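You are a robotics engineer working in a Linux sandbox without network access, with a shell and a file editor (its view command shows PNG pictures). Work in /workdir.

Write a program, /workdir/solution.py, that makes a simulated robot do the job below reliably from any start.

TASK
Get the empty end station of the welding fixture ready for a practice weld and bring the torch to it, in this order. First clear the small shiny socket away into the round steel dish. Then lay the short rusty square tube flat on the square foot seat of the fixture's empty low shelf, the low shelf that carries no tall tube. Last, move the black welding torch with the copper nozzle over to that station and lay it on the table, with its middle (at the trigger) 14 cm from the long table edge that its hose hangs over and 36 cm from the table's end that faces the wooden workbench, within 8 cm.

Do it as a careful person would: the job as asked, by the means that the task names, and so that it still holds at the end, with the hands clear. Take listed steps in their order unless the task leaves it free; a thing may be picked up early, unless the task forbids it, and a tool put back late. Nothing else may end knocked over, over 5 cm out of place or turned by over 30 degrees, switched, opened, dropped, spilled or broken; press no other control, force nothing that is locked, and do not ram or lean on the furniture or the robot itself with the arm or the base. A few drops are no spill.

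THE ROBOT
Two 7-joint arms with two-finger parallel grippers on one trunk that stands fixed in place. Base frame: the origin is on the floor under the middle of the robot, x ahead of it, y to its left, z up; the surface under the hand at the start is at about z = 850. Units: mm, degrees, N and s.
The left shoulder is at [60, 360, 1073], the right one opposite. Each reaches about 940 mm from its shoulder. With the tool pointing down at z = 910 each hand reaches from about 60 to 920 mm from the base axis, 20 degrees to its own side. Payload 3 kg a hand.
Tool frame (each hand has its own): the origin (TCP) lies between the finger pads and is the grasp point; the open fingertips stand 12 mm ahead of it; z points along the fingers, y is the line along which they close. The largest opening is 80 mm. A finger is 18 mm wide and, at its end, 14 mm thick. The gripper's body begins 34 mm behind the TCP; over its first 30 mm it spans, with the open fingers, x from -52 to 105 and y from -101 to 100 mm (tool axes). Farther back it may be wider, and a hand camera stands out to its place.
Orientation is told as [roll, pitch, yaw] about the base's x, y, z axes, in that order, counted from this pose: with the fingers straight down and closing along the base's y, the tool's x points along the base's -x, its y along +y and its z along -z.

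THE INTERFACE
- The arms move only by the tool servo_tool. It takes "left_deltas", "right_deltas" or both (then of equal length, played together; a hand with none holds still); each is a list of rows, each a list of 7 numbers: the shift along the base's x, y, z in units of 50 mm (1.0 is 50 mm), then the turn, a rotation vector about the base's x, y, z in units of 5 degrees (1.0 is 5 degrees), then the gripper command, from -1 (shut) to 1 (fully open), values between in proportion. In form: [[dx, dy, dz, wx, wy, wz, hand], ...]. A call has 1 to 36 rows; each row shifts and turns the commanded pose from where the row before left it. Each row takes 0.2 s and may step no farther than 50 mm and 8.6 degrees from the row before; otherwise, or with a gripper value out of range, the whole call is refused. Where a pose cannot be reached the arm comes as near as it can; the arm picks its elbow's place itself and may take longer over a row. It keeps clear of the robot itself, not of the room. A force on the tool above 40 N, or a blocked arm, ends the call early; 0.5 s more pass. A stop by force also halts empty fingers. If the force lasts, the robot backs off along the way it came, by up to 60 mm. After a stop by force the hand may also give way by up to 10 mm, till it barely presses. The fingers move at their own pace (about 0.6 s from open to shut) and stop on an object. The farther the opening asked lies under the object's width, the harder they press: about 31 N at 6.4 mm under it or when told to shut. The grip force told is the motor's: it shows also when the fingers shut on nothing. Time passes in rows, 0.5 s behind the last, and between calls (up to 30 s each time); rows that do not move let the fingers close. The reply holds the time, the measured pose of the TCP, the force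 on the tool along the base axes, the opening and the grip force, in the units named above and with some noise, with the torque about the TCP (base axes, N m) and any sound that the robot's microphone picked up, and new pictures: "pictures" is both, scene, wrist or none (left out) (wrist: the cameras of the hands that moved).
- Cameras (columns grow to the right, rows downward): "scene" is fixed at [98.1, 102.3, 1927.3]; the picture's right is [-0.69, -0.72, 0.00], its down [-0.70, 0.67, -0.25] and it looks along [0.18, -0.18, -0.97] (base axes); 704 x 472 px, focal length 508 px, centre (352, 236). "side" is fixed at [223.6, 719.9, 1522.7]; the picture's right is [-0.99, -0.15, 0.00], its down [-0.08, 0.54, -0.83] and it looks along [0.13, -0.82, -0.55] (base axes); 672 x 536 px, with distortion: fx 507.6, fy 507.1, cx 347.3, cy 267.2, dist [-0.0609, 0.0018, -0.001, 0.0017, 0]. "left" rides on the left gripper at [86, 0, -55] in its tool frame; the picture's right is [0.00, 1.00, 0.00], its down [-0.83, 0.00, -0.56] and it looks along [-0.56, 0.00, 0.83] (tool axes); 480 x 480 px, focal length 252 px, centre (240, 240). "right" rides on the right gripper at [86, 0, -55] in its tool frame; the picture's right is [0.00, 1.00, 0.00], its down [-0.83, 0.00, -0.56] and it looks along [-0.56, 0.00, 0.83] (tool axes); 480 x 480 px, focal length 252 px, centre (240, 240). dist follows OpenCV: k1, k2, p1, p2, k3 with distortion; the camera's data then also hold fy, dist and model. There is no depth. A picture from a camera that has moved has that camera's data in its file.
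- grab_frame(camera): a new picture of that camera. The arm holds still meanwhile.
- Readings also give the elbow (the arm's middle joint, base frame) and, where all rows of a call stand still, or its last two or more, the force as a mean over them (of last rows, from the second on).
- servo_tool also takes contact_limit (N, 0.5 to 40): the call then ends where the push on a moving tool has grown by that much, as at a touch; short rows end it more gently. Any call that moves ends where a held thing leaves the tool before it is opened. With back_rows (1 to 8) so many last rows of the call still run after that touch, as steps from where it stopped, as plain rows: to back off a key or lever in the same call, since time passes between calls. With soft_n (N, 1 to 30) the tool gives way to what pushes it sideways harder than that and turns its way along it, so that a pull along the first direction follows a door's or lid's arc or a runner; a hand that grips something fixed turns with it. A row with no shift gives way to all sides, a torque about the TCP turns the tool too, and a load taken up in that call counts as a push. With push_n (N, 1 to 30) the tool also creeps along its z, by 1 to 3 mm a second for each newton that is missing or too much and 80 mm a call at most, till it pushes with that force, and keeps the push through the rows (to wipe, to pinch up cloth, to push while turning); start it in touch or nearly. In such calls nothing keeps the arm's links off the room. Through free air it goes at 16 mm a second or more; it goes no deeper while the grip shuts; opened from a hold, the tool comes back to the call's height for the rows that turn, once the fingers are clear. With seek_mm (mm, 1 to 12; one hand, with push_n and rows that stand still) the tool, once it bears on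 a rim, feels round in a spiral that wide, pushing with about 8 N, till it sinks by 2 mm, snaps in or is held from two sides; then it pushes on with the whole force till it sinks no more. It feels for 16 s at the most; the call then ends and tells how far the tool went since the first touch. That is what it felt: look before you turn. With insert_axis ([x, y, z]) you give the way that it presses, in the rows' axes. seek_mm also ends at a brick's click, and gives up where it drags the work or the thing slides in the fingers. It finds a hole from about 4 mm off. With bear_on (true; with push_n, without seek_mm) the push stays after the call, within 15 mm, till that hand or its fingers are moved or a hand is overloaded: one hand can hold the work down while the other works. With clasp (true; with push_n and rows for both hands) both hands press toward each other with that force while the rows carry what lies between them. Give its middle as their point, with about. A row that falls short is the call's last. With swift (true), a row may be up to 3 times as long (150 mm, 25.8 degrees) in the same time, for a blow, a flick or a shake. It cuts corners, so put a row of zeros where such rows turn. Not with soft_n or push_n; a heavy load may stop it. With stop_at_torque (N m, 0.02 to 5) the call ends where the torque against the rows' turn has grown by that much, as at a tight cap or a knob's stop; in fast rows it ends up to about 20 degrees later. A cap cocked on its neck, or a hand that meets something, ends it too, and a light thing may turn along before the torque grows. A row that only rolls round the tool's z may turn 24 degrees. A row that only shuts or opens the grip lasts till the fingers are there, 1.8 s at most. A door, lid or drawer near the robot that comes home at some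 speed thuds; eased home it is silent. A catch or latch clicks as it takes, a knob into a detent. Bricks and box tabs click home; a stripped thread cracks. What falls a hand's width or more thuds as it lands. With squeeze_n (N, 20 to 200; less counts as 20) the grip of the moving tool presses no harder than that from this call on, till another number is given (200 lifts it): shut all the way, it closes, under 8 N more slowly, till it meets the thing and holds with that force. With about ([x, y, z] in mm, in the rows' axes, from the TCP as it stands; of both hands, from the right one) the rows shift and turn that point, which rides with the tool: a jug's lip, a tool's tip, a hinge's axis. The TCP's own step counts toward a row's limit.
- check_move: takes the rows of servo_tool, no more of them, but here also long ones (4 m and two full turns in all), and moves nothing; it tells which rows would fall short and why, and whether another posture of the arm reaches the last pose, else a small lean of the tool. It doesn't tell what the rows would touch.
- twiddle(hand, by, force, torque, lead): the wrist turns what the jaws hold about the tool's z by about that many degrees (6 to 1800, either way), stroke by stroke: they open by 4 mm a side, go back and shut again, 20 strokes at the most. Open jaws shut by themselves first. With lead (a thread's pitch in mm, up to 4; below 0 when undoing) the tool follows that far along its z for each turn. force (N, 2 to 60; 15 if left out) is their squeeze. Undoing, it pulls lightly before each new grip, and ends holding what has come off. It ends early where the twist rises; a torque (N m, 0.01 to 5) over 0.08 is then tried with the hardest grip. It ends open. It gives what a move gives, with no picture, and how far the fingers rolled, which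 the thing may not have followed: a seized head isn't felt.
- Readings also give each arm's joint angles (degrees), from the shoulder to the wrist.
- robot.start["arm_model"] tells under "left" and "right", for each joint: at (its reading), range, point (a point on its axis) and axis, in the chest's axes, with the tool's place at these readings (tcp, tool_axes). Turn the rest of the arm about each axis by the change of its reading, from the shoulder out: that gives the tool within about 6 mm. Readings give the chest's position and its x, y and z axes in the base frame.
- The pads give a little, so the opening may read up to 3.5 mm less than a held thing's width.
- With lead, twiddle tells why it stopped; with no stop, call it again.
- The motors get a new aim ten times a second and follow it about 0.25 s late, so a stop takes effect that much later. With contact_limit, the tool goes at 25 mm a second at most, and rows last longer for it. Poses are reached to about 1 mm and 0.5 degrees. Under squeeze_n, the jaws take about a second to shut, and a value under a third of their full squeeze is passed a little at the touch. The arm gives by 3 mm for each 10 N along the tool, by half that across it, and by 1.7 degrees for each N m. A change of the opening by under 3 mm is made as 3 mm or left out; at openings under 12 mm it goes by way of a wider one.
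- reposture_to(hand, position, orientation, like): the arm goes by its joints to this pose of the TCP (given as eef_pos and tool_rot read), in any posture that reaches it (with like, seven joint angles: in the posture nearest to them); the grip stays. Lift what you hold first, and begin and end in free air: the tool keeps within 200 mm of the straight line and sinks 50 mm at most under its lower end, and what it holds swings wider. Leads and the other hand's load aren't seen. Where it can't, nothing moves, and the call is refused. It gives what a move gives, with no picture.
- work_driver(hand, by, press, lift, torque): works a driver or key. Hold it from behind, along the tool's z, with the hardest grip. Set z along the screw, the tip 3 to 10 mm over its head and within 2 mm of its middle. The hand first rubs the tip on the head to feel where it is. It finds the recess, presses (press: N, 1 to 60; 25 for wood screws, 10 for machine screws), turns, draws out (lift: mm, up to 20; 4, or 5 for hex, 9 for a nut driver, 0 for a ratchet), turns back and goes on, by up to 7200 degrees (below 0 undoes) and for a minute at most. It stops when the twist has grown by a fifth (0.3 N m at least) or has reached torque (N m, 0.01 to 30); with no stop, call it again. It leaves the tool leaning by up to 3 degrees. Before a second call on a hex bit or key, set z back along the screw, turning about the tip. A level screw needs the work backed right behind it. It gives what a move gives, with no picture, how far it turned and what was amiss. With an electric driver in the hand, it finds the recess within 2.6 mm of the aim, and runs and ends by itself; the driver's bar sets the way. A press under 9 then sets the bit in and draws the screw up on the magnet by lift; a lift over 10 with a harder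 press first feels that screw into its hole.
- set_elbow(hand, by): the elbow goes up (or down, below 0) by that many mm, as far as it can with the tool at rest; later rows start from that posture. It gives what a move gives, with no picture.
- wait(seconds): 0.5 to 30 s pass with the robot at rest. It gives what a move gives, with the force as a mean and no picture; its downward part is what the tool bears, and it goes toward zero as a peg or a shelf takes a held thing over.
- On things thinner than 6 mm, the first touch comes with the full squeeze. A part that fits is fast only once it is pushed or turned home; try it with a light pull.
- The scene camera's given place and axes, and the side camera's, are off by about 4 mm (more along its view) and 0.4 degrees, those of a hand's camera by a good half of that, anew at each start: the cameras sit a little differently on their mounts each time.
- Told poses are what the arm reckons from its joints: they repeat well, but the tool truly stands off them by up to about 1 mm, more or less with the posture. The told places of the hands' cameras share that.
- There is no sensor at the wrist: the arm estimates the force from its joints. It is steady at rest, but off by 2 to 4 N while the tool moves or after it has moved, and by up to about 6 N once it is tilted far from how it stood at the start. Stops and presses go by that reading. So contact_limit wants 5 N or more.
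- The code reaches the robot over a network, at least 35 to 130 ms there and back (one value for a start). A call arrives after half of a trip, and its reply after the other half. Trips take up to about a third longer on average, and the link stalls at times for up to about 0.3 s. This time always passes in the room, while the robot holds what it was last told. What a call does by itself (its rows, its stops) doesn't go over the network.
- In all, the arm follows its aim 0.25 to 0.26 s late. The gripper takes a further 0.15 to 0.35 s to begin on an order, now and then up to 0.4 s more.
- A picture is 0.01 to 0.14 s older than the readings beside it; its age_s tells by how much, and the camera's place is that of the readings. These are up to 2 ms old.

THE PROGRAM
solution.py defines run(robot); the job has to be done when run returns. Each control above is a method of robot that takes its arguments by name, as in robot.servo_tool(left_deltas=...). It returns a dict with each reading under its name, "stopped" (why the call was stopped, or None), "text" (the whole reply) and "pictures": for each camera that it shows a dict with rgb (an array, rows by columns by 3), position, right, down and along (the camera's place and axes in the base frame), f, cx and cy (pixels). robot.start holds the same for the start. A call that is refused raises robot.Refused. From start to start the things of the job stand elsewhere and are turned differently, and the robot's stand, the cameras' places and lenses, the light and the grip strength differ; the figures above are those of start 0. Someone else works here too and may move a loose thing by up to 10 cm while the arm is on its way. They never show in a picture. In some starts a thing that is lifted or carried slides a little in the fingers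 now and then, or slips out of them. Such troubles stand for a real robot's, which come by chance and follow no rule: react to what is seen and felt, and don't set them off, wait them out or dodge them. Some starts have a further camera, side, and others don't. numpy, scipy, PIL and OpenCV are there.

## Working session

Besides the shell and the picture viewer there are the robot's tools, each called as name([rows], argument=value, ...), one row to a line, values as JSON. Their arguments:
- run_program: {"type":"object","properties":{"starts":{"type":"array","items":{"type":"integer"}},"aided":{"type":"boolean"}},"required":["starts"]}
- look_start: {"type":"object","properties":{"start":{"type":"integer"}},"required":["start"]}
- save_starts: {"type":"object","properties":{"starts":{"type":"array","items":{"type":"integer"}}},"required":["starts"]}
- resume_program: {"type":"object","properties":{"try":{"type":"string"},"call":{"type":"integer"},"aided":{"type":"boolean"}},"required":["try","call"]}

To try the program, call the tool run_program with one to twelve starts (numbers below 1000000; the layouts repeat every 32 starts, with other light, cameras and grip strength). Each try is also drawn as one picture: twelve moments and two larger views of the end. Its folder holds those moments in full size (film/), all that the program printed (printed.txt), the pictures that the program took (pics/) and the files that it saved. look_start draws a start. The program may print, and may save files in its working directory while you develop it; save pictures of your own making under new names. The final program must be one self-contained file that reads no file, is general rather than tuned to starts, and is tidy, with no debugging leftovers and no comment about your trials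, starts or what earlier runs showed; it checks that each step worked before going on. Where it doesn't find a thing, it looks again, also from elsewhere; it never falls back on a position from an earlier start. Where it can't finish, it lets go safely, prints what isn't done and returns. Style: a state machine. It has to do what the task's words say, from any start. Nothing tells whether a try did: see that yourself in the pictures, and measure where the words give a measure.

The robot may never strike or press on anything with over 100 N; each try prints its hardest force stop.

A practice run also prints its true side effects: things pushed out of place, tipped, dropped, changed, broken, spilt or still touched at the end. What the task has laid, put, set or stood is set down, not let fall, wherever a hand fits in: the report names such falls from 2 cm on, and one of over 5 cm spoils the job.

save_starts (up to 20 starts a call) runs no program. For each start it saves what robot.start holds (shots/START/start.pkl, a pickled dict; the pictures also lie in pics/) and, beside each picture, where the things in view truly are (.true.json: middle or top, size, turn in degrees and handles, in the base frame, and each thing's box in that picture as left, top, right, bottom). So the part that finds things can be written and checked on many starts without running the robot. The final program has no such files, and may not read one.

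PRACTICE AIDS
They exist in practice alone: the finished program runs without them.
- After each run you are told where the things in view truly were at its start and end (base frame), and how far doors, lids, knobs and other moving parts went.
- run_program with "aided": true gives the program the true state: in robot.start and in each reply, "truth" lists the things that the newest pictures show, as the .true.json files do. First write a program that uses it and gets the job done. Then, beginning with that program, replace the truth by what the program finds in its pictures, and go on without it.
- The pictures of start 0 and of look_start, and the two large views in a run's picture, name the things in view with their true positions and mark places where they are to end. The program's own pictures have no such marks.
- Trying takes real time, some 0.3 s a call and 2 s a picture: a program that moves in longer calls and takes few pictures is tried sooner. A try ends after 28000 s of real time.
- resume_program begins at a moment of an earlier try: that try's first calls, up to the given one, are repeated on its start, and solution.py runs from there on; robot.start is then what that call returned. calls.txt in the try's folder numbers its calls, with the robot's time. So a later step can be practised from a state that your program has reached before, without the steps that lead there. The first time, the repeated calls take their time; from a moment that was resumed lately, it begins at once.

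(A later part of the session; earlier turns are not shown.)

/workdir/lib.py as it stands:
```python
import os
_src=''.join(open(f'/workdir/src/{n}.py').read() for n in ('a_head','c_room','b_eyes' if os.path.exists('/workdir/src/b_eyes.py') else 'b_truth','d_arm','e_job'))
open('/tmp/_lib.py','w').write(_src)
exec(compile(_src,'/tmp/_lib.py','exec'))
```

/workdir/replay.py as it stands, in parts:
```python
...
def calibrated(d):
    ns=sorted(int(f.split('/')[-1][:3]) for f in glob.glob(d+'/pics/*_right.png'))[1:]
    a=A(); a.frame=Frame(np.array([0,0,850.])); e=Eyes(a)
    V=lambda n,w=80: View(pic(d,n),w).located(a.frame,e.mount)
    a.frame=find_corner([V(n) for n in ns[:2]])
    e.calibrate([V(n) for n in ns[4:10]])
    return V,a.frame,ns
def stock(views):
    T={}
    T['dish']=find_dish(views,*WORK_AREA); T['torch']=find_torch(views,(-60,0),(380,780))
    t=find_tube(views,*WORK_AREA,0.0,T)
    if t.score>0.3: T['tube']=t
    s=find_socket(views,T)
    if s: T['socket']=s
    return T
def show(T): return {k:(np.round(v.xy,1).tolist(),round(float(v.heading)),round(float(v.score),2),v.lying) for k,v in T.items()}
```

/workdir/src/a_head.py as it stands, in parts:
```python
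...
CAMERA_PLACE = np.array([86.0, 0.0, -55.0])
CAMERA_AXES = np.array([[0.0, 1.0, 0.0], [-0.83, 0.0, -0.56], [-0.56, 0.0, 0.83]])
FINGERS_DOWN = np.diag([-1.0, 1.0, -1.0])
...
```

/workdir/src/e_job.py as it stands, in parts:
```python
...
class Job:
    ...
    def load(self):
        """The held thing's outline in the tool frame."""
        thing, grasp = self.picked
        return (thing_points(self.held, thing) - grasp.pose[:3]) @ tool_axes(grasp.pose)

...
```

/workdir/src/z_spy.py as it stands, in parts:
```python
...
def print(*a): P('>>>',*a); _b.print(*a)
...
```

run_program(starts=[20001,21314,22627,23940,25253,26566,27879,29192,30505,31818,33131,34444])

```text
start 20001: the program ran to its end; ended at 300 s after 176 calls; force stops 0; side effects: none; picture: runs/021_start20001/film.png
truly, at the start (base frame, mm): socket middle [535.0, 35.0, 864.0], turned 34.0 degrees; steel parts dish middle [428.0, -223.0, 871.0], turned -134.0 degrees; rusty tube end middle [424.0, -55.0, 863.0], turned -48.0 degrees; left foot seat top [696.0, -68.0, 1045.0], turned 90.0 degrees; welding torch middle [413.0, 204.0, 868.0], turned 90.0 degrees; welding table rear corner top [435.0, -90.0, 850.0], turned 90.0 degrees; left push clamp plunger middle [689.0, -120.0, 1336.0], slid to 12.1 (shut -1.0, open 14.0); left push clamp lever middle [729.0, -136.0, 1336.0], turned to 98.0 degrees (shut 0.0, open 98.0); left clamp lever middle [721.0, -246.0, 1381.0], turned to -0.0 degrees (shut 0.0, open 58.0); left clamp bar middle [737.0, -112.0, 1381.0], turned to 0.0 degrees (shut -1.0, open 82.0); middle clamp bar middle [736.0, 212.0, 1182.0], turned to 0.0 degrees (shut -1.0, open 82.0); mitred upright middle [696.0, 469.0, 1299.0], turned -90.0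 degrees; welding fixture middle [713.0, 202.0, 1156.0], turned 90.0 degrees
truly, at the end (base frame, mm): socket middle [427.0, -223.0, 878.0], turned 30.0 degrees; steel parts dish middle [428.0, -223.0, 871.0], turned -134.0 degrees; rusty tube end middle [697.0, -67.0, 1058.0], turned 180.0 degrees; left foot seat top [696.0, -68.0, 1045.0], turned 90.0 degrees; welding torch middle [438.0, 55.0, 868.0], turned 73.0 degrees; welding table rear corner top [435.0, -90.0, 850.0], turned 90.0 degrees; torch trigger middle [411.0, 81.0, 868.0], slid to -0.0 (shut 0.0, open 5.0); gas nozzle middle [564.0, -76.0, 868.0], turned 73.0 degrees; knurled table bolt middle [675.0, 25.0, 862.0], turned 90.0 degrees; left push clamp plunger middle [689.0, -120.0, 1336.0], slid to 12.1 (shut -1.0, open 14.0); welding fixture middle [713.0, 202.0, 1156.0], turned 90.0 degrees; left push clamp lever middle [729.0, -136.0, 1336.0], turned to 98.0 degrees (shut 0.0, open 98.0); middle clamp bar middle [736.0, 212.0, 1182.0], turned to -0.0 degrees (shut -1.0, open 82.0); mitred upright middle [696.0, 469.0, 1299.0], turned -90.0 degrees; left clamp bar middle [737.0, -112.0, 1381.0], turned to -0.0 degrees (shut -1.0, open 82.0); knurled table bolt middle [775.0, -25.0, 862.0], turned 90.0 degrees
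truly, parts that move: left push clamp plunger slides from -1 (shut) to 14 (open) mm: 12.1 at the start, 12.1 to 12.1 on the way, 12.1 at the end; left push clamp lever turns from 0 (shut) to 98 (open) degrees: 98 at the start, 98 to 98 on the way, 98 at the end; left clamp lever turns from 0 (shut) to 58 (open) degrees: -0 at the start, -0 to -0 on the way, 0 at the end; left clamp bar turns from -1 (shut) to 82 (open) degrees: 0 at the start, 0 to 0 on the way, -0 at the end; middle clamp bar turns from -1 (shut) to 82 (open) degrees: 0 at the start, 0 to 0 on the way, -0 at the end; torch trigger slides from 0 (shut) to 5 (open) mm: -0 at the start, -0 to -0 on the way, -0 at the end; middle clamp lever turns from 0 (shut) to 58 (open) degrees: -0 at the start, -0 to -0 on the way, -0 at the end
Done.

start 21314: the program ran to its end; ended at 446 s after 265 calls; force stops 0; side effects: none; picture: runs/021_start21314/film.png
truly, at the start (base frame, mm): socket middle [382.0, -33.0, 864.0], turned 160.0 degrees; steel parts dish middle [453.0, -233.0, 871.0], turned 164.0 degrees; rusty tube end middle [452.0, -38.0, 863.0], turned -161.0 degrees; left foot seat top [696.0, -68.0, 1045.0], turned 90.0 degrees; welding torch middle [413.0, 204.0, 868.0], turned 90.0 degrees; welding table rear corner top [435.0, -90.0, 850.0], turned 90.0 degrees; middle clamp bar middle [736.0, 212.0, 1182.0], turned to 0.0 degrees (shut -1.0, open 82.0); left clamp lever middle [721.0, -247.0, 1381.0], turned to -0.0 degrees (shut 0.0, open 58.0); welding fixture middle [713.0, 202.0, 1156.0], turned 90.0 degrees; mitred upright middle [696.0, 469.0, 1299.0], turned -90.0 degrees; middle clamp lever middle [872.0, 212.0, 1168.0], turned to -0.0 degrees (shut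 0.0, open 58.0); foot plate middle [691.0, 476.0, 1048.0], turned 90.0 degrees; gas nozzle middle [571.0, 114.0, 872.0], turned 90.0 degrees; knurled table bolt middle [675.0, 325.0, 862.0], turned 90.0 degrees; knurled table bolt middle [675.0, 25.0, 862.0], turned 90.0 degrees; knurled table bolt middle [775.0, 375.0, 862.0], turned 90.0 degrees
truly, at the end (base frame, mm): socket middle [450.0, -233.0, 872.0], turned -120.0 degrees; steel parts dish middle [453.0, -233.0, 871.0], turned 164.0 degrees; rusty tube end middle [696.0, -67.0, 1058.0], turned 180.0 degrees; left foot seat top [696.0, -68.0, 1045.0], turned 90.0 degrees; welding torch middle [439.0, 55.0, 868.0], turned 73.0 degrees; welding table rear corner top [435.0, -90.0, 850.0], turned 90.0 degrees; torch trigger middle [412.0, 81.0, 868.0], slid to -0.0 (shut 0.0, open 5.0); gas nozzle middle [565.0, -76.0, 868.0], turned 73.0 degrees; knurled table bolt middle [675.0, 25.0, 862.0], turned 90.0 degrees; welding fixture middle [713.0, 202.0, 1156.0], turned 90.0 degrees; middle clamp bar middle [736.0, 212.0, 1182.0], turned to -0.0 degrees (shut -1.0, open 82.0); mitred upright middle [696.0, 469.0, 1299.0], turned -90.0 degrees; knurled table bolt middle [775.0, -25.0, 862.0], turned 90.0 degrees; left clamp lever middle [721.0, -247.0, 1381.0], turned to 0.0 degrees (shut 0.0, open 58.0)
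truly, parts that move: middle clamp bar turns from -1 (shut) to 82 (open) degrees: 0 at the start, 0 to 0 on the way, -0 at the end; left clamp lever turns from 0 (shut) to 58 (open) degrees: -0 at the start, -0 to -0 on the way, 0 at the end; middle clamp lever turns from 0 (shut) to 58 (open) degrees: -0 at the start, -0 to -0 on the way, -0 at the end; torch trigger slides from 0 (shut) to 5 (open) mm: -0 at the start, -0 to -0 on the way, -0 at the end
pick_socket: the move was stopped (stopped in row 6 (right hand): the held thing left the tool; the commanded pose is now the measured one)
place_socket: the move was stopped (stopped in row 6 (right hand): the held thing left the tool; the commanded pose is now the measured one)
place_tube: the move was stopped (stopped in row 11 (right hand): the held thing left the tool; the commanded pose is now the measured one)
Done.

start 22627: the program ran to its end; ended at 342 s after 199 calls; force stops 0; side effects: none; picture: runs/021_start22627/film.png
truly, at the start (base frame, mm): socket middle [513.0, 36.0, 864.0], turned 28.0 degrees; steel parts dish middle [448.0, -240.0, 871.0], turned 4.0 degrees; rusty tube end middle [329.0, -75.0, 863.0], turned 157.0 degrees; left foot seat top [696.0, -68.0, 1045.0], turned 90.0 degrees; welding torch middle [413.0, 204.0, 868.0], turned 90.0 degrees; welding table rear corner top [435.0, -90.0, 850.0], turned 90.0 degrees; left push clamp plunger middle [689.0, -120.0, 1336.0], slid to 12.1 (shut -1.0, open 14.0); left push clamp lever middle [729.0, -136.0, 1336.0], turned to 98.0 degrees (shut 0.0, open 98.0); left clamp bar middle [737.0, -112.0, 1381.0], turned to 0.0 degrees (shut -1.0, open 82.0); middle clamp bar middle [736.0, 212.0, 1182.0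], turned to 0.0 degrees (shut -1.0, open 82.0); welding fixture middle [713.0, 202.0, 1156.0], turned 90.0 degrees; mitred upright middle [696.0, 469.0, 1299.0], turned -90.0 degrees; middle clamp lever middle [872.0, 212.0, 1168.0], turned to -0.0 degrees (shut 0.0, open 58.0)
truly, at the end (base frame, mm): socket middle [447.0, -239.0, 878.0], turned 34.0 degrees; steel parts dish middle [448.0, -240.0, 871.0], turned 4.0 degrees; rusty tube end middle [697.0, -67.0, 1058.0], turned 0.0 degrees; left foot seat top [696.0, -68.0, 1045.0], turned 90.0 degrees; welding torch middle [439.0, 56.0, 868.0], turned 74.0 degrees; welding table rear corner top [435.0, -90.0, 850.0], turned 90.0 degrees; torch trigger middle [412.0, 82.0, 868.0], slid to -0.0 (shut 0.0, open 5.0); gas nozzle middle [565.0, -74.0, 868.0], turned 74.0 degrees; knurled table bolt middle [675.0, 25.0, 862.0], turned 90.0 degrees; left push clamp plunger middle [689.0, -120.0, 1336.0], slid to 12.1 (shut -1.0, open 14.0); welding fixture middle [713.0, 202.0, 1156.0], turned 90.0 degrees; left push clamp lever middle [729.0, -136.0, 1336.0], turned to 98.0 degrees (shut 0.0, open 98.0); middle clamp bar middle [736.0, 212.0, 1182.0], turned to -0.0 degrees (shut -1.0, open 82.0); mitred upright middle [696.0, 469.0, 1299.0], turned -90.0 degrees; left clamp bar middle [737.0, -112.0, 1381.0], turned to -0.0 degrees (shut -1.0, open 82.0); knurled table bolt middle [775.0, -25.0, 862.0], turned 90.0 degrees
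truly, parts that move: left push clamp plunger slides from -1 (shut) to 14 (open) mm: 12.1 at the start, 12.1 to 12.1 on the way, 12.1 at the end; left push clamp lever turns from 0 (shut) to 98 (open) degrees: 98 at the start, 98 to 98 on the way, 98 at the end; left clamp bar turns from -1 (shut) to 82 (open) degrees: 0 at the start, 0 to 0 on the way, -0 at the end; middle clamp bar turns from -1 (shut) to 82 (open) degrees: 0 at the start, 0 to 0 on the way, -0 at the end; middle clamp lever turns from 0 (shut) to 58 (open) degrees: -0 at the start, -0 to -0 on the way, -0 at the end; torch trigger slides from 0 (shut) to 5 (open) mm: -0 at the start, -0 to -0 on the way, -0 at the end
pick_socket: the socket does not show where it was seen
Done.

start 23940: the program ran to its end; ended at 304 s after 179 calls; force stops 0; side effects: none; picture: runs/021_start23940/film.png
truly, at the start (base frame, mm): socket middle [586.0, -159.0, 864.0], turned 99.0 degrees; steel parts dish middle [431.0, -256.0, 871.0], turned 73.0 degrees; rusty tube end middle [571.0, -60.0, 863.0], turned 121.0 degrees; left foot seat top [746.0, -118.0, 1045.0], turned 90.0 degrees; welding torch middle [463.0, 154.0, 868.0], turned 90.0 degrees; welding table rear corner top [485.0, -140.0, 850.0], turned 90.0 degrees; middle clamp bar middle [786.0, 162.0, 1182.0], turned to 0.0 degrees (shut -1.0, open 82.0); left clamp lever middle [771.0, -296.0, 1381.0], turned to -0.0 degrees (shut 0.0, open 58.0); mitred upright middle [746.0, 419.0, 1299.0], turned -90.0 degrees; welding fixture middle [763.0, 152.0, 1156.0], turned 90.0 degrees; middle clamp lever middle [922.0, 162.0, 1168.0], turned to -0.0 degrees (shut 0.0, open 58.0); foot plate middle [741.0, 426.0,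 1048.0], turned 90.0 degrees; gas nozzle middle [621.0, 65.0, 872.0], turned 90.0 degrees; knurled table bolt middle [725.0, 275.0, 862.0], turned 90.0 degrees
truly, at the end (base frame, mm): socket middle [497.0, -213.0, 878.0], turned 101.0 degrees; steel parts dish middle [497.0, -214.0, 871.0], turned 77.0 degrees; rusty tube end middle [746.0, -117.0, 1058.0], turned 179.0 degrees; left foot seat top [746.0, -118.0, 1045.0], turned 90.0 degrees; welding torch middle [489.0, 8.0, 868.0], turned 74.0 degrees; welding table rear corner top [485.0, -140.0, 850.0], turned 90.0 degrees; torch trigger middle [461.0, 33.0, 868.0], slid to -0.0 (shut 0.0, open 5.0); gas nozzle middle [615.0, -123.0, 868.0], turned 74.0 degrees; knurled table bolt middle [725.0, -25.0, 862.0], turned 90.0 degrees; welding fixture middle [763.0, 152.0, 1156.0], turned 90.0 degrees; middle clamp bar middle [786.0, 162.0, 1182.0], turned to -0.0 degrees (shut -1.0, open 82.0); knurled table bolt middle [825.0, -75.0, 862.0], turned 90.0 degrees; left clamp lever middle [771.0, -296.0, 1381.0], turned to 0.0 degrees (shut 0.0, open 58.0)
truly, parts that move: middle clamp bar turns from -1 (shut) to 82 (open) degrees: 0 at the start, 0 to 0 on the way, -0 at the end; left clamp lever turns from 0 (shut) to 58 (open) degrees: -0 at the start, -0 to -0 on the way, 0 at the end; middle clamp lever turns from 0 (shut) to 58 (open) degrees: -0 at the start, -0 to -0 on the way, -0 at the end; torch trigger slides from 0 (shut) to 5 (open) mm: -0 at the start, -0 to -0 on the way, -0 at the end
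Done.

start 25253: the program ran to its end; ended at 295 s after 171 calls; force stops 0; side effects: none; picture: runs/021_start25253/film.png
truly, at the start (base frame, mm): socket middle [551.0, -31.0, 864.0], turned -63.0 degrees; steel parts dish middle [515.0, -269.0, 871.0], turned -100.0 degrees; rusty tube end middle [509.0, -95.0, 863.0], turned -75.0 degrees; left foot seat top [746.0, -118.0, 1045.0], turned 90.0 degrees; welding torch middle [463.0, 154.0, 868.0], turned 90.0 degrees; welding table rear corner top [485.0, -140.0, 850.0], turned 90.0 degrees; middle clamp bar middle [786.0, 162.0, 1182.0], turned to 0.0 degrees (shut -1.0, open 82.0); welding fixture middle [763.0, 152.0, 1156.0], turned 90.0 degrees; mitred upright middle [746.0, 419.0, 1299.0], turned -90.0 degrees; middle clamp lever middle [922.0, 162.0, 1168.0], turned to -0.0 degrees (shut 0.0, open 58.0); foot plate middle [741.0, 426.0, 1048.0], turned 90.0 degrees; gas nozzle middle [621.0, 65.0, 872.0], turned 90.0 degrees; knurled table bolt middle [725.0, 275.0, 862.0], turned 90.0 degrees; torch trigger middle [430.0, 171.0, 867.0], slid to -0.0 (shut 0.0, open 5.0)
truly, at the end (base frame, mm): socket middle [514.0, -269.0, 878.0], turned -61.0 degrees; steel parts dish middle [515.0, -269.0, 871.0], turned -100.0 degrees; rusty tube end middle [747.0, -117.0, 1058.0], turned 180.0 degrees; left foot seat top [746.0, -118.0, 1045.0], turned 90.0 degrees; welding torch middle [488.0, 6.0, 868.0], turned 74.0 degrees; welding table rear corner top [485.0, -140.0, 850.0], turned 90.0 degrees; torch trigger middle [461.0, 32.0, 868.0], slid to -0.0 (shut 0.0, open 5.0); gas nozzle middle [615.0, -124.0, 868.0], turned 74.0 degrees; knurled table bolt middle [725.0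, -25.0, 862.0], turned 90.0 degrees; welding fixture middle [763.0, 152.0, 1156.0], turned 90.0 degrees; middle clamp bar middle [786.0, 162.0, 1182.0], turned to -0.0 degrees (shut -1.0, open 82.0); knurled table bolt middle [825.0, -75.0, 862.0], turned 90.0 degrees
truly, parts that move: middle clamp bar turns from -1 (shut) to 82 (open) degrees: 0 at the start, 0 to 0 on the way, -0 at the end; middle clamp lever turns from 0 (shut) to 58 (open) degrees: -0 at the start, -0 to -0 on the way, -0 at the end; torch trigger slides from 0 (shut) to 5 (open) mm: -0 at the start, -0 to -0 on the way, -0 at the end
Done.

start 26566: the program ran to its end; ended at 319 s after 194 calls; force stops 1, the hardest at 40 N; side effects: none; picture: runs/021_start26566/film.png
truly, at the start (base frame, mm): socket middle [326.0, -206.0, 864.0], turned -87.0 degrees; steel parts dish middle [414.0, -328.0, 871.0], turned 102.0 degrees; rusty tube end middle [507.0, -57.0, 863.0], turned -109.0 degrees; left foot seat top [696.0, -168.0, 1045.0], turned 90.0 degrees; welding torch middle [413.0, 104.0, 868.0], turned 90.0 degrees; welding table rear corner top [435.0, -190.0, 850.0], turned 90.0 degrees; middle clamp bar middle [736.0, 112.0, 1182.0], turned to 0.0 degrees (shut -1.0, open 82.0); welding fixture middle [713.0, 102.0, 1156.0], turned 90.0 degrees; mitred upright middle [696.0, 369.0, 1299.0], turned -90.0 degrees; middle clamp lever middle [872.0, 112.0, 1168.0], turned to -0.0 degrees (shut 0.0, open 58.0); gas nozzle middle [571.0, 14.0, 872.0], turned 90.0 degrees
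truly, at the end (base frame, mm): socket middle [415.0, -328.0, 878.0], turned -71.0 degrees; steel parts dish middle [414.0, -328.0, 871.0], turned 102.0 degrees; rusty tube end middle [697.0, -167.0, 1058.0], turned 0.0 degrees; left foot seat top [696.0, -168.0, 1045.0], turned 90.0 degrees; welding torch middle [437.0, -44.0, 868.0], turned 73.0 degrees; welding table rear corner top [435.0, -190.0, 850.0], turned 90.0 degrees; torch trigger middle [410.0, -18.0, 868.0], slid to -0.0 (shut 0.0, open 5.0); gas nozzle middle [563.0, -175.0, 868.0], turned 73.0 degrees; knurled table bolt middle [675.0, -75.0, 862.0], turned 90.0 degrees; welding fixture middle [713.0, 102.0, 1156.0], turned 90.0 degrees; middle clamp bar middle [736.0, 112.0, 1182.0], turned to -0.0 degrees (shut -1.0, open 82.0); knurled table bolt middle [775.0, -125.0, 862.0], turned 90.0 degrees; mitred upright middle [696.0, 369.0, 1299.0], turned -90.0 degrees
truly, parts that move: middle clamp bar turns from -1 (shut) to 82 (open) degrees: 0 at the start, 0 to 0 on the way, -0 at the end; middle clamp lever turns from 0 (shut) to 58 (open) degrees: -0 at the start, -0 to -0 on the way, -0 at the end; torch trigger slides from 0 (shut) to 5 (open) mm: -0 at the start, -0 to -0 on the way, -0 at the end
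pick_socket: the socket does not show where it was seen
Done.

start 27879: the program ran to its end; ended at 458 s after 293 calls; force stops 0; side effects: none; picture: runs/021_start27879/film.png
truly, at the start (base frame, mm): socket middle [490.0, -141.0, 864.0], turned 126.0 degrees; steel parts dish middle [345.0, -190.0, 871.0], turned -92.0 degrees; rusty tube end middle [378.0, 50.0, 863.0], turned -39.0 degrees; left foot seat top [646.0, -18.0, 1045.0], turned 90.0 degrees; welding torch middle [355.0, 237.0, 868.0], turned 81.0 degrees; welding table rear corner top [385.0, -40.0, 850.0], turned 90.0 degrees; middle clamp bar middle [686.0, 262.0, 1182.0], turned to 0.0 degrees (shut -1.0, open 82.0); mitred upright middle [646.0, 519.0, 1299.0], turned -90.0 degrees; middle clamp lever middle [822.0, 262.0, 1168.0], turned to -0.0 degrees (shut 0.0, open 58.0); welding fixture middle [663.0, 252.0, 1156.0], turned 90.0 degrees; foot plate middle [641.0, 526.0, 1048.0], turned 90.0 degrees; knurled table bolt middle [625.0, 375.0, 862.0], turned 90.0 degrees; knurled table bolt middle [725.0, 425.0, 862.0], turned 90.0 degrees
truly, at the end (base frame, mm): socket middle [345.0, -197.0, 873.0], turned -149.0 degrees; steel parts dish middle [345.0, -190.0, 871.0], turned -92.0 degrees; rusty tube end middle [648.0, -17.0, 1058.0], turned 179.0 degrees; left foot seat top [646.0, -18.0, 1045.0], turned 90.0 degrees; welding torch middle [388.0, 104.0, 868.0], turned 73.0 degrees; welding table rear corner top [385.0, -40.0, 850.0], turned 90.0 degrees; torch trigger middle [360.0, 130.0, 868.0], slid to -0.0 (shut 0.0, open 5.0); gas nozzle middle [513.0, -26.0, 868.0], turned 73.0 degrees; knurled table bolt middle [625.0, 75.0, 862.0],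 turned 90.0 degrees; mitred upright middle [646.0, 519.0, 1299.0], turned -90.0 degrees; welding fixture middle [663.0, 252.0, 1156.0], turned 90.0 degrees; middle clamp bar middle [686.0, 262.0, 1182.0], turned to -0.0 degrees (shut -1.0, open 82.0); foot plate middle [641.0, 526.0, 1048.0], turned 90.0 degrees; knurled table bolt middle [725.0, 25.0, 862.0], turned 90.0 degrees
truly, parts that move: middle clamp bar turns from -1 (shut) to 82 (open) degrees: 0 at the start, 0 to 0 on the way, -0 at the end; middle clamp lever turns from 0 (shut) to 58 (open) degrees: -0 at the start, -0 to -0 on the way, -0 at the end; torch trigger slides from 0 (shut) to 5 (open) mm: -0 at the start, -0 to -0 on the way, -0 at the end
pick_socket: the socket does not show where it was seen
pick_socket: the move was stopped (stopped in row 6 (right hand): the held thing left the tool; the commanded pose is now the measured one)
pick_socket: the move was stopped (stopped in row 6 (right hand): the held thing left the tool; the commanded pose is now the measured one)
pick_socket: the socket does not show where it was seen
Done.

start 29192: the program ran to its end; ended at 296 s after 168 calls; force stops 0; side effects: none; picture: runs/021_start29192/film.png
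truly, at the start (base frame, mm): socket middle [367.0, -126.0, 864.0], turned 48.0 degrees; steel parts dish middle [458.0, -263.0, 871.0], turned -38.0 degrees; rusty tube end middle [558.0, -74.0, 863.0], turned 35.0 degrees; left foot seat top [746.0, -118.0, 1045.0], turned 90.0 degrees; welding torch middle [463.0, 154.0, 868.0], turned 90.0 degrees; welding table rear corner top [485.0, -140.0, 850.0], turned 90.0 degrees; middle clamp bar middle [786.0, 162.0, 1182.0], turned to 0.0 degrees (shut -1.0, open 82.0); left push clamp lever middle [779.0, -186.0, 1336.0], turned to 98.0 degrees (shut 0.0, open 98.0); mitred upright middle [746.0, 419.0, 1299.0], turned -90.0 degrees; left clamp bar middle [787.0, -162.0, 1381.0], turned to 0.0 degrees (shut -1.0, open 82.0); welding fixture middle [763.0, 152.0, 1156.0], turned 90.0 degrees; foot plate middle [741.0, 426.0, 1048.0], turned 90.0 degrees; middle clamp lever middle [922.0, 162.0, 1168.0], turned to -0.0 degrees (shut 0.0, open 58.0); torch trigger middle [430.0, 171.0, 867.0], slid to -0.0 (shut 0.0, open 5.0)
truly, at the end (base frame, mm): socket middle [455.0, -262.0, 878.0], turned 60.0 degrees; steel parts dish middle [458.0, -263.0, 871.0], turned -38.0 degrees; rusty tube end middle [747.0, -117.0, 1058.0], turned 0.0 degrees; left foot seat top [746.0, -118.0, 1045.0], turned 90.0 degrees; welding torch middle [491.0, 3.0, 868.0], turned 74.0 degrees; welding table rear corner top [485.0, -140.0, 850.0], turned 90.0 degrees; torch trigger middle [463.0, 28.0, 868.0], slid to -0.0 (shut 0.0, open 5.0); gas nozzle middle [617.0, -127.0, 868.0], turned 74.0 degrees; knurled table bolt middle [725.0, -25.0, 862.0], turned 90.0 degrees; welding fixture middle [763.0, 152.0, 1156.0], turned 90.0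 degrees; left push clamp lever middle [779.0, -186.0, 1336.0], turned to 98.0 degrees (shut 0.0, open 98.0); middle clamp bar middle [786.0, 162.0, 1182.0], turned to -0.0 degrees (shut -1.0, open 82.0); left clamp bar middle [787.0, -162.0, 1381.0], turned to -0.0 degrees (shut -1.0, open 82.0); knurled table bolt middle [825.0, -75.0, 862.0], turned 90.0 degrees
truly, parts that move: middle clamp bar turns from -1 (shut) to 82 (open) degrees: 0 at the start, 0 to 0 on the way, -0 at the end; left push clamp lever turns from 0 (shut) to 98 (open) degrees: 98 at the start, 98 to 98 on the way, 98 at the end; left clamp bar turns from -1 (shut) to 82 (open) degrees: 0 at the start, 0 to 0 on the way, -0 at the end; middle clamp lever turns from 0 (shut) to 58 (open) degrees: -0 at the start, -0 to -0 on the way, -0 at the end; torch trigger slides from 0 (shut) to 5 (open) mm: -0 at the start, -0 to -0 on the way, -0 at the end
Done.

start 30505: the program ran to its end; ended at 335 s after 203 calls; force stops 0; side effects: none; picture: runs/021_start30505/film.png
truly, at the start (base frame, mm): socket middle [361.0, -159.0, 864.0], turned 27.0 degrees; steel parts dish middle [429.0, -436.0, 871.0], turned -86.0 degrees; rusty tube end middle [425.0, -271.0, 863.0], turned -150.0 degrees; left foot seat top [646.0, -268.0, 1045.0], turned 90.0 degrees; welding torch middle [349.0, -21.0, 868.0], turned 77.0 degrees; welding table rear corner top [385.0, -290.0, 850.0], turned 90.0 degrees; middle clamp bar middle [686.0, 12.0, 1182.0], turned to 0.0 degrees (shut -1.0, open 82.0); welding fixture middle [663.0, 2.0, 1156.0], turned 90.0 degrees; middle clamp lever middle [822.0, 12.0, 1168.0], turned to -0.0 degrees (shut 0.0, open 58.0); left clamp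 lever middle [672.0, -446.0, 1381.0], turned to -0.0 degrees (shut 0.0, open 58.0); mitred upright middle [646.0, 269.0, 1299.0], turned -90.0 degrees; left push clamp lever middle [679.0, -336.0, 1336.0], turned to 98.0 degrees (shut 0.0, open 98.0); left clamp bar middle [687.0, -312.0, 1381.0], turned to 0.0 degrees (shut -1.0, open 82.0); foot plate middle [641.0, 276.0, 1048.0], turned 90.0 degrees; gas nozzle middle [482.0, -145.0, 872.0], turned 77.0 degrees; knurled table bolt middle [625.0, 125.0, 862.0], turned 90.0 degrees
truly, at the end (base frame, mm): socket middle [428.0, -437.0, 878.0], turned 10.0 degrees; steel parts dish middle [429.0, -436.0, 871.0], turned -86.0 degrees; rusty tube end middle [648.0, -266.0, 1058.0], turned 0.0 degrees; left foot seat top [646.0, -268.0, 1045.0], turned 90.0 degrees; welding torch middle [388.0, -144.0, 868.0], turned 73.0 degrees; welding table rear corner top [385.0, -290.0, 850.0], turned 90.0 degrees; torch trigger middle [361.0, -119.0, 868.0], slid to -0.0 (shut 0.0, open 5.0); gas nozzle middle [514.0, -275.0, 868.0], turned 73.0 degrees; knurled table bolt middle [625.0, -175.0, 862.0], turned 90.0 degrees; welding fixture middle [663.0, 2.0, 1156.0], turned 90.0 degrees; left push clamp lever middle [679.0, -336.0, 1336.0], turned to 98.0 degrees (shut 0.0, open 98.0); middle clamp bar middle [686.0, 12.0, 1182.0], turned to -0.0 degrees (shut -1.0, open 82.0); left clamp bar middle [687.0, -312.0, 1381.0], turned to -0.0 degrees (shut -1.0, open 82.0); knurled table bolt middle [725.0, -225.0, 862.0], turned 90.0 degrees; crossbar middle [416.0, 589.0, 863.0], turned 177.0 degrees; crossbar middle [420.0, 618.0, 863.0], turned 177.0 degrees
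truly, parts that move: middle clamp bar turns from -1 (shut) to 82 (open) degrees: 0 at the start, 0 to 0 on the way, -0 at the end; middle clamp lever turns from 0 (shut) to 58 (open) degrees: -0 at the start, -0 to -0 on the way, -0 at the end; left clamp lever turns from 0 (shut) to 58 (open) degrees: -0 at the start, -0 to -0 on the way, 0 at the end; left push clamp lever turns from 0 (shut) to 98 (open) degrees: 98 at the start, 98 to 98 on the way, 98 at the end; left clamp bar turns from -1 (shut) to 82 (open) degrees: 0 at the start, 0 to 0 on the way, -0 at the end; torch trigger slides from 0 (shut) to 5 (open) mm: -0 at the start, -0 to -0 on the way, -0 at the end
Done.

start 31818: the program ran to its end; ended at 221 s after 106 calls; force stops 0; side effects: none; picture: runs/021_start31818/film.png
truly, at the start (base frame, mm): socket middle [484.0, -237.0, 864.0], turned 130.0 degrees; steel parts dish middle [341.0, -228.0, 871.0], turned -94.0 degrees; rusty tube end middle [408.0, -90.0, 863.0], turned -115.0 degrees; left foot seat top [646.0, -118.0, 1045.0], turned 90.0 degrees; welding torch middle [350.0, 130.0, 868.0], turned 77.0 degrees; welding table rear corner top [385.0, -140.0, 850.0], turned 90.0 degrees; middle clamp bar middle [686.0, 162.0, 1182.0], turned to 0.0 degrees (shut -1.0, open 82.0); welding fixture middle [663.0, 152.0, 1156.0], turned 90.0 degrees; left clamp lever middle [671.0, -296.0, 1381.0], turned to -0.0 degrees (shut 0.0, open 58.0); middle clamp lever middle [822.0, 162.0, 1168.0], turned to -0.0 degrees (shut 0.0, open 58.0); mitred upright middle [646.0, 419.0, 1299.0], turned -90.0 degrees; foot plate middle [641.0, 426.0, 1048.0], turned 90.0 degrees; knurled table bolt middle [625.0, 275.0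, 862.0], turned 90.0 degrees; gas nozzle middle [484.0, 8.0, 872.0], turned 77.0 degrees; knurled table bolt middle [625.0, -25.0, 862.0], turned 90.0 degrees; torch trigger middle [321.0, 154.0, 867.0], slid to -0.0 (shut 0.0, open 5.0)
truly, at the end (base frame, mm): socket middle [454.0, -218.0, 858.0], turned 64.0 degrees; steel parts dish middle [341.0, -228.0, 871.0], turned -94.0 degrees; rusty tube end middle [408.0, -90.0, 863.0], turned -115.0 degrees; left foot seat top [646.0, -118.0, 1045.0], turned 90.0 degrees; welding torch middle [350.0, 130.0, 868.0], turned 77.0 degrees; welding table rear corner top [385.0, -140.0, 850.0], turned 90.0 degrees; gas nozzle middle [484.0, 8.0, 872.0], turned 77.0 degrees; torch trigger middle [321.0, 154.0, 867.0], slid to -0.0 (shut 0.0, open 5.0); knurled table bolt middle [625.0, -25.0, 862.0], turned 90.0 degrees; welding fixture middle [663.0, 152.0, 1156.0], turned 90.0 degrees; mitred upright middle [646.0, 419.0, 1299.0], turned -90.0 degrees; middle clamp bar middle [686.0, 162.0, 1182.0], turned to 0.0 degrees (shut -1.0, open 82.0); knurled table bolt middle [725.0, -75.0, 862.0], turned 90.0 degrees; foot plate middle [641.0, 426.0, 1048.0], turned 90.0 degrees; left clamp lever middle [671.0, -296.0, 1381.0], turned to -0.0 degrees (shut 0.0, open 58.0)
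truly, parts that move: middle clamp bar turns from -1 (shut) to 82 (open) degrees: 0 at the start, 0 to 0 on the way, 0 at the end; left clamp lever turns from 0 (shut) to 58 (open) degrees: -0 at the start, -0 to -0 on the way, -0 at the end; middle clamp lever turns from 0 (shut) to 58 (open) degrees: -0 at the start, -0 to -0 on the way, -0 at the end; torch trigger slides from 0 (shut) to 5 (open) mm: -0 at the start, -0 to -0 on the way, -0 at the end
place_socket: the move was stopped (stopped in row 3 (right hand): the held thing left the tool; the commanded pose is now the measured one)
place_socket: there is no room for the hand
place_socket: there is no room for the hand
place_socket: there is no room for the hand
place_socket: there is no room for the hand
place_socket: there is no room for the hand
place_socket: there is no room for the hand
place_socket: there is no room for the hand
place_socket: there is no room for the hand
place_socket: there is no room for the hand
place_socket: there is no room for the hand
place_socket: there is no room for the hand
too many times in the state place_socket
Not done: the socket is not seen in the dish; the tube is not seen on the seat; the torch is not seen at the station.

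start 33131: the program ran to its end; ended at 324 s after 171 calls; force stops 0; side effects: none; picture: runs/021_start33131/film.png
truly, at the start (base frame, mm): socket middle [506.0, -82.0, 864.0], turned -156.0 degrees; steel parts dish middle [396.0, -348.0, 871.0], turned -48.0 degrees; rusty tube end middle [456.0, -156.0, 863.0], turned -40.0 degrees; left foot seat top [696.0, -218.0, 1045.0], turned 90.0 degrees; welding torch middle [413.0, 54.0, 868.0], turned 90.0 degrees; welding table rear corner top [435.0, -240.0, 850.0], turned 90.0 degrees; left push clamp plunger middle [689.0, -270.0, 1336.0], slid to 12.1 (shut -1.0, open 14.0); left clamp lever middle [722.0, -396.0, 1381.0], turned to -0.0 degrees (shut 0.0, open 58.0); left push clamp lever middle [729.0, -286.0, 1336.0], turned to 98.0 degrees (shut 0.0, open 98.0); left clamp bar middle [737.0, -262.0, 1381.0], turned to 0.0 degrees (shut -1.0, open 82.0); middle clamp bar middle [736.0, 62.0, 1182.0], turned to 0.0 degrees (shut -1.0, open 82.0); mitred upright middle [696.0, 319.0, 1299.0], turned -90.0 degrees; welding fixture middle [713.0, 52.0, 1156.0], turned 90.0 degrees
truly, at the end (base frame, mm): socket middle [397.0, -348.0, 878.0], turned -170.0 degrees; steel parts dish middle [396.0, -348.0, 871.0], turned -48.0 degrees; rusty tube end middle [697.0, -217.0, 1058.0], turned 0.0 degrees; left foot seat top [696.0, -218.0, 1045.0], turned 90.0 degrees; welding torch middle [439.0, -95.0, 868.0], turned 73.0 degrees; welding table rear corner top [435.0, -240.0, 850.0], turned 90.0 degrees; torch trigger middle [412.0, -69.0, 868.0], slid to -0.0 (shut 0.0, open 5.0); gas nozzle middle [565.0, -225.0, 868.0], turned 73.0 degrees; knurled table bolt middle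 [675.0, -125.0, 862.0], turned 90.0 degrees; left push clamp plunger middle [689.0, -270.0, 1336.0], slid to 12.1 (shut -1.0, open 14.0); welding fixture middle [713.0, 52.0, 1156.0], turned 90.0 degrees; left push clamp lever middle [729.0, -286.0, 1336.0], turned to 98.0 degrees (shut 0.0, open 98.0); middle clamp bar middle [736.0, 62.0, 1182.0], turned to -0.0 degrees (shut -1.0, open 82.0); left clamp bar middle [737.0, -262.0, 1381.0], turned to -0.0 degrees (shut -1.0, open 82.0); knurled table bolt middle [775.0, -175.0, 862.0], turned 90.0 degrees; right clamp lever middle [721.0, 495.0, 1387.0], turned to -0.0 degrees (shut 0.0, open 58.0)
truly, parts that move: left push clamp plunger slides from -1 (shut) to 14 (open) mm: 12.1 at the start, 12.1 to 12.1 on the way, 12.1 at the end; left clamp lever turns from 0 (shut) to 58 (open) degrees: -0 at the start, -0 to -0 on the way, 0 at the end; left push clamp lever turns from 0 (shut) to 98 (open) degrees: 98 at the start, 98 to 98 on the way, 98 at the end; left clamp bar turns from -1 (shut) to 82 (open) degrees: 0 at the start, 0 to 0 on the way, -0 at the end; middle clamp bar turns from -1 (shut) to 82 (open) degrees: 0 at the start, 0 to 0 on the way, -0 at the end; right clamp lever turns from 0 (shut) to 58 (open) degrees: -0 at the start, -0 to -0 on the way, -0 at the end; torch trigger slides from 0 (shut) to 5 (open) mm: -0 at the start, -0 to -0 on the way, -0 at the end; middle clamp lever turns from 0 (shut) to 58 (open) degrees: -0 at the start, -0 to -0 on the way, -0 at the end
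Done.

start 34444: the program ran to its end; ended at 387 s after 232 calls; force stops 0; side effects: none; picture: runs/021_start34444/film.png
truly, at the start (base frame, mm): socket middle [557.0, -22.0, 864.0], turned -148.0 degrees; steel parts dish middle [450.0, -261.0, 871.0], turned 128.0 degrees; rusty tube end middle [405.0, -105.0, 863.0], turned 96.0 degrees; left foot seat top [746.0, -118.0, 1045.0], turned 90.0 degrees; welding torch middle [463.0, 154.0, 868.0], turned 90.0 degrees; welding table rear corner top [485.0, -140.0, 850.0], turned 90.0 degrees; middle clamp bar middle [786.0, 162.0, 1182.0], turned to 0.0 degrees (shut -1.0, open 82.0); welding fixture middle [763.0, 152.0, 1156.0], turned 90.0 degrees; left clamp bar middle [787.0, -162.0, 1381.0], turned to 0.0 degrees (shut -1.0, open 82.0); mitred upright middle [746.0, 419.0, 1299.0], turned -90.0 degrees; middle clamp lever middle [922.0, 162.0, 1168.0], turned to -0.0 degrees (shut 0.0, open 58.0); foot plate middle [741.0, 426.0, 1048.0], turned 90.0 degrees; gas nozzle middle [621.0, 65.0, 872.0], turned 90.0 degrees; torch trigger middle [430.0, 171.0, 867.0], slid to -0.0 (shut 0.0, open 5.0)
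truly, at the end (base frame, mm): socket middle [453.0, -267.0, 872.0], turned 150.0 degrees; steel parts dish middle [450.0, -261.0, 871.0], turned 128.0 degrees; rusty tube end middle [745.0, -117.0, 1058.0], turned 0.0 degrees; left foot seat top [746.0, -118.0, 1045.0], turned 90.0 degrees; welding torch middle [489.0, 7.0, 868.0], turned 74.0 degrees; welding table rear corner top [485.0, -140.0, 850.0], turned 90.0 degrees; torch trigger middle [461.0, 32.0, 868.0], slid to -0.0 (shut 0.0, open 5.0); gas nozzle middle [615.0, -123.0, 868.0], turned 74.0 degrees; knurled table bolt middle [725.0, -25.0, 862.0], turned 90.0 degrees; welding fixture middle [763.0, 152.0, 1156.0], turned 90.0 degrees; middle clamp bar middle [786.0, 162.0, 1182.0], turned to -0.0 degrees (shut -1.0, open 82.0); left clamp bar middle [787.0, -162.0, 1381.0], turned to -0.0 degrees (shut -1.0, open 82.0); knurled table bolt middle [825.0, -75.0, 862.0], turned 90.0 degrees
truly, parts that move: middle clamp bar turns from -1 (shut) to 82 (open) degrees: 0 at the start, 0 to 0 on the way, -0 at the end; left clamp bar turns from -1 (shut) to 82 (open) degrees: 0 at the start, 0 to 0 on the way, -0 at the end; middle clamp lever turns from 0 (shut) to 58 (open) degrees: -0 at the start, -0 to -0 on the way, -0 at the end; torch trigger slides from 0 (shut) to 5 (open) mm: -0 at the start, -0 to -0 on the way, -0 at the end
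place_socket: the move was stopped (stopped in row 9 (right hand): the held thing left the tool; the commanded pose is now the measured one)
place_socket: the move was stopped (stopped in row 6 (right hand): the held thing left the tool; the commanded pose is now the measured one)
Done.
```

```bash
cd /workdir && cp solution.py final_v3.py; cut -c1-260 runs/021_start31818/calls.txt | sed -n 55,110p; ls runs/021_start31818/pics | tail -12; cat replay.py sheet.py
```

```text
55 83.4 s servo_tool
56 83.5 s check_move
57 85.5 s servo_tool
58 87.6 s servo_tool
59 89.4 s servo_tool
60 90.2 s set_elbow
61 91.2 s servo_tool
62 91.3 s grab_frame
63 93.5 s servo_tool
64 93.6 s grab_frame
65 95.2 s servo_tool
66 95.2 s grab_frame
67 97.4 s servo_tool
68 97.5 s grab_frame
69 99.7 s servo_tool
70 99.8 s grab_frame
71 101.4 s servo_tool
72 101.4 s grab_frame
73 108.5 s check_move
74 110.3 s servo_tool
75 112.6 s servo_tool
76 114.7 s servo_tool
77 116.9 s servo_tool
78 118.9 s servo_tool
79 119.0 s grab_frame
80 120.2 s servo_tool
81 120.2 s grab_frame
82 120.5 s check_move
83 121.9 s servo_tool
84 122.0 s grab_frame
85 123.7 s servo_tool
86 126.2 s servo_tool
87 128.2 s servo_tool
88 130.0 s servo_tool
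89 136.0 s check_move
90 137.0 s servo_tool
91 143.4 s check_move
92 151.6 s check_move
93 159.4 s check_move
94 166.5 s check_move
95 175.2 s check_move
96 184.0 s check_move
97 190.3 s check_move
98 196.0 s check_move
99 202.6 s check_move
100 210.3 s check_move
101 211.3 s servo_tool
102 212.7 s servo_tool
103 214.8 s servo_tool
104 216.6 s servo_tool
105 218.2 s servo_tool
106 221.2 s servo_tool
082_right.json
082_right.png
085_right.json
085_right.png
087_right.json
087_right.png
096_right.json
096_right.png
098_right.json
098_right.png
102_right.json
102_right.png
from lib import *
import json,glob
def pic(d,n):
    j=json.load(open(f'{d}/pics/{n:03d}_right.json')); j['rgb']=cv2.imread(f'{d}/pics/{n:03d}_right.png')[...,::-1]; return j
class A: pass
def calibrated(d):
    ns=sorted(int(f.split('/')[-1][:3]) for f in glob.glob(d+'/pics/*_right.png'))[1:]
    a=A(); a.frame=Frame(np.array([0,0,850.])); e=Eyes(a)
    V=lambda n,w=80: View(pic(d,n),w).located(a.frame,e.mount)
    a.frame=find_corner([V(n) for n in ns[:2]])
    e.calibrate([V(n) for n in ns[4:10]])
    return V,a.frame,ns
def stock(views):
    T={}
    T['dish']=find_dish(views,*WORK_AREA); T['torch']=find_torch(views,(-60,0),(380,780))
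    t=find_tube(views,*WORK_AREA,0.0,T)
    if t.score>0.3: T['tube']=t
    s=find_socket(views,T)
    if s: T['socket']=s
    return T
def show(T): return {k:(np.round(v.xy,1).tolist(),round(float(v.heading)),round(float(v.score),2),v.lying) for k,v in T.items()}
import sys,glob,json,cv2,numpy as np
d,lo,hi,out=sys.argv[1],int(sys.argv[2]),int(sys.argv[3]),sys.argv[4]
ims=[]
for f in sorted(glob.glob(d+'/pics/*_right.png')):
    n=int(f.split('/')[-1][:3])
    if lo<=n<=hi:
        im=cv2.imread(f); j=json.load(open(f[:-3]+'json'))
        im=np.uint8(255*(im/255.)**0.7)
        cv2.putText(im,f"{n} {np.round(j['position']).astype(int).tolist()}",(5,22),0,0.7,(0,255,255),2)
        ims.append(cv2.resize(im,(360,360),interpolation=cv2.INTER_AREA))
while len(ims)%4: ims.append(np.zeros_like(ims[0]))
cv2.imwrite(out,np.vstack([np.hstack(ims[i:i+4]) for i in range(0,len(ims),4)]))
```

View /workdir/runs/021_start31818/film.png

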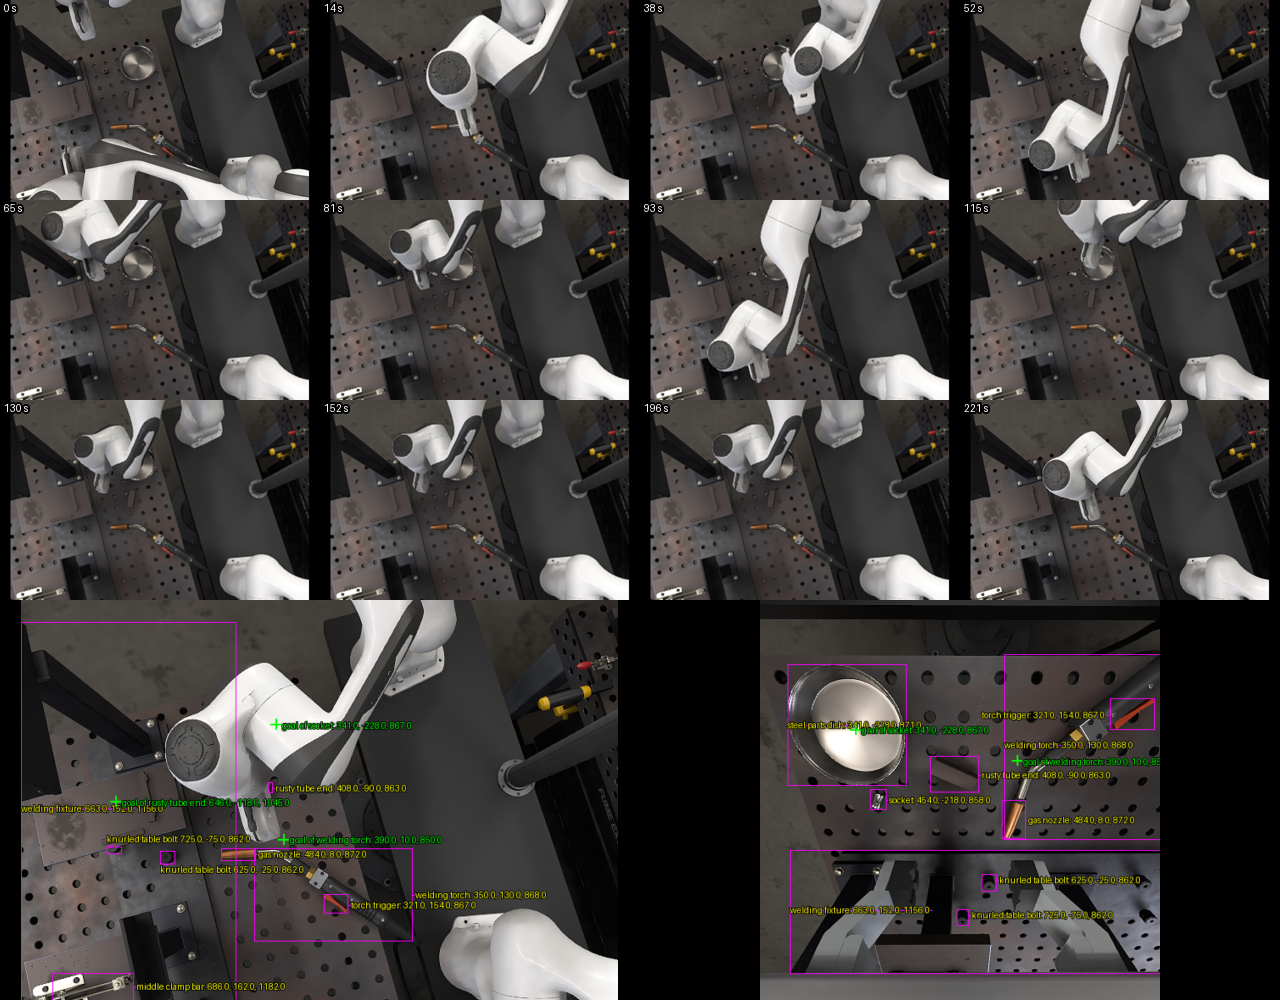

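```bash
cd /workdir && cat > t_j.py <<'EOF'
from replay import *
d='runs/021_start31818'
V,fr,ns=calibrated(d); print(fr,ns)
for n in ns[-14:]:
    j=json.load(open(f'{d}/pics/{n:03d}_right.json')); ax=np.array([j['right'],j['down'],j['along']]); R=(np.linalg.inv(CAMERA_AXES)@ax).T
    p=np.array(j['position'])-R@CAMERA_PLACE; e=Rotation.from_matrix(R@FINGERS_DOWN.T).as_euler('xyz',degrees=True)
    print(n,(p-fr.origin).round(),e.round())
T=stock([V(n) for n in ns[-9:-3]]); print(show(T))
pickle.dump(None,open('/tmp/x','wb'))
EOF
sed -i '1i import pickle' t_j.py; python t_j.py; cat shots/10/pics/000_right.json | head -5; python - <<'EOF'
import pickle,numpy as np
s=pickle.load(open('/workdir/shots/10/start.pkl','rb')); print(s['arm_model']['right']['point'][1],s['chest position'])
EOF
```

```text
Frame(origin=array([ 250.86053129, -349.72428256,  850.45426946]), yaw=np.float64(0.046874784847988904)) [6, 8, 11, 13, 15, 18, 20, 23, 25, 27, 35, 38, 40, 42, 45, 47, 52, 55, 58, 75, 78, 80, 82, 85, 87, 96, 98, 102]
45 [124. 109. 220.] [ 0. 11.  0.]
47 [214. 111. 220.] [ 0. 11.  0.]
52 [234.  78. 105.] [ 0. -0. -0.]
55 [233. 129.  67.] [ 0. -0. -0.]
58 [234. 114.  62.] [ 0. -0. -0.]
75 [214. 270. 220.] [ 0. 11.  0.]
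78 [214. 431. 220.] [-0. 11.  0.]
80 [124. 430. 219.] [-0. 11. -0.]
82 [124. 270. 219.] [ 0. 11.  0.]
85 [124. 110. 219.] [ 0. 11.  0.]
87 [214. 111. 220.] [-0. 11.  0.]
96 [196. 116.  63.] [  0.  14. -30.]
98 [211. 144.  63.] [  0.  14. -30.]
102 [205. 130.  57.] [  0.   7. -25.]
{'dish': ([92.2, 122.2], 0, 0.42, False), 'torch': ([53.2, 489.1], -49, 0.91, False), 'tube': ([157.9, 260.4], 64, 0.52, False), 'socket': ([203.8, 129.7], 150, 0.28, True)}
{"position": [457.2, -339.1, 1292.2], "right": [-0.0002, 1.0, -0.0002], "down": [0.8279, 0.0003, 0.5609], "along": [0.5609, -0.0001, -0.8279], "f": 252.4, "cx": 240.0, "cy": 240.0, "age_s": 0.032}[60.0, -360.0, 0.0] [0.0, 0.1, 1073.1]
```

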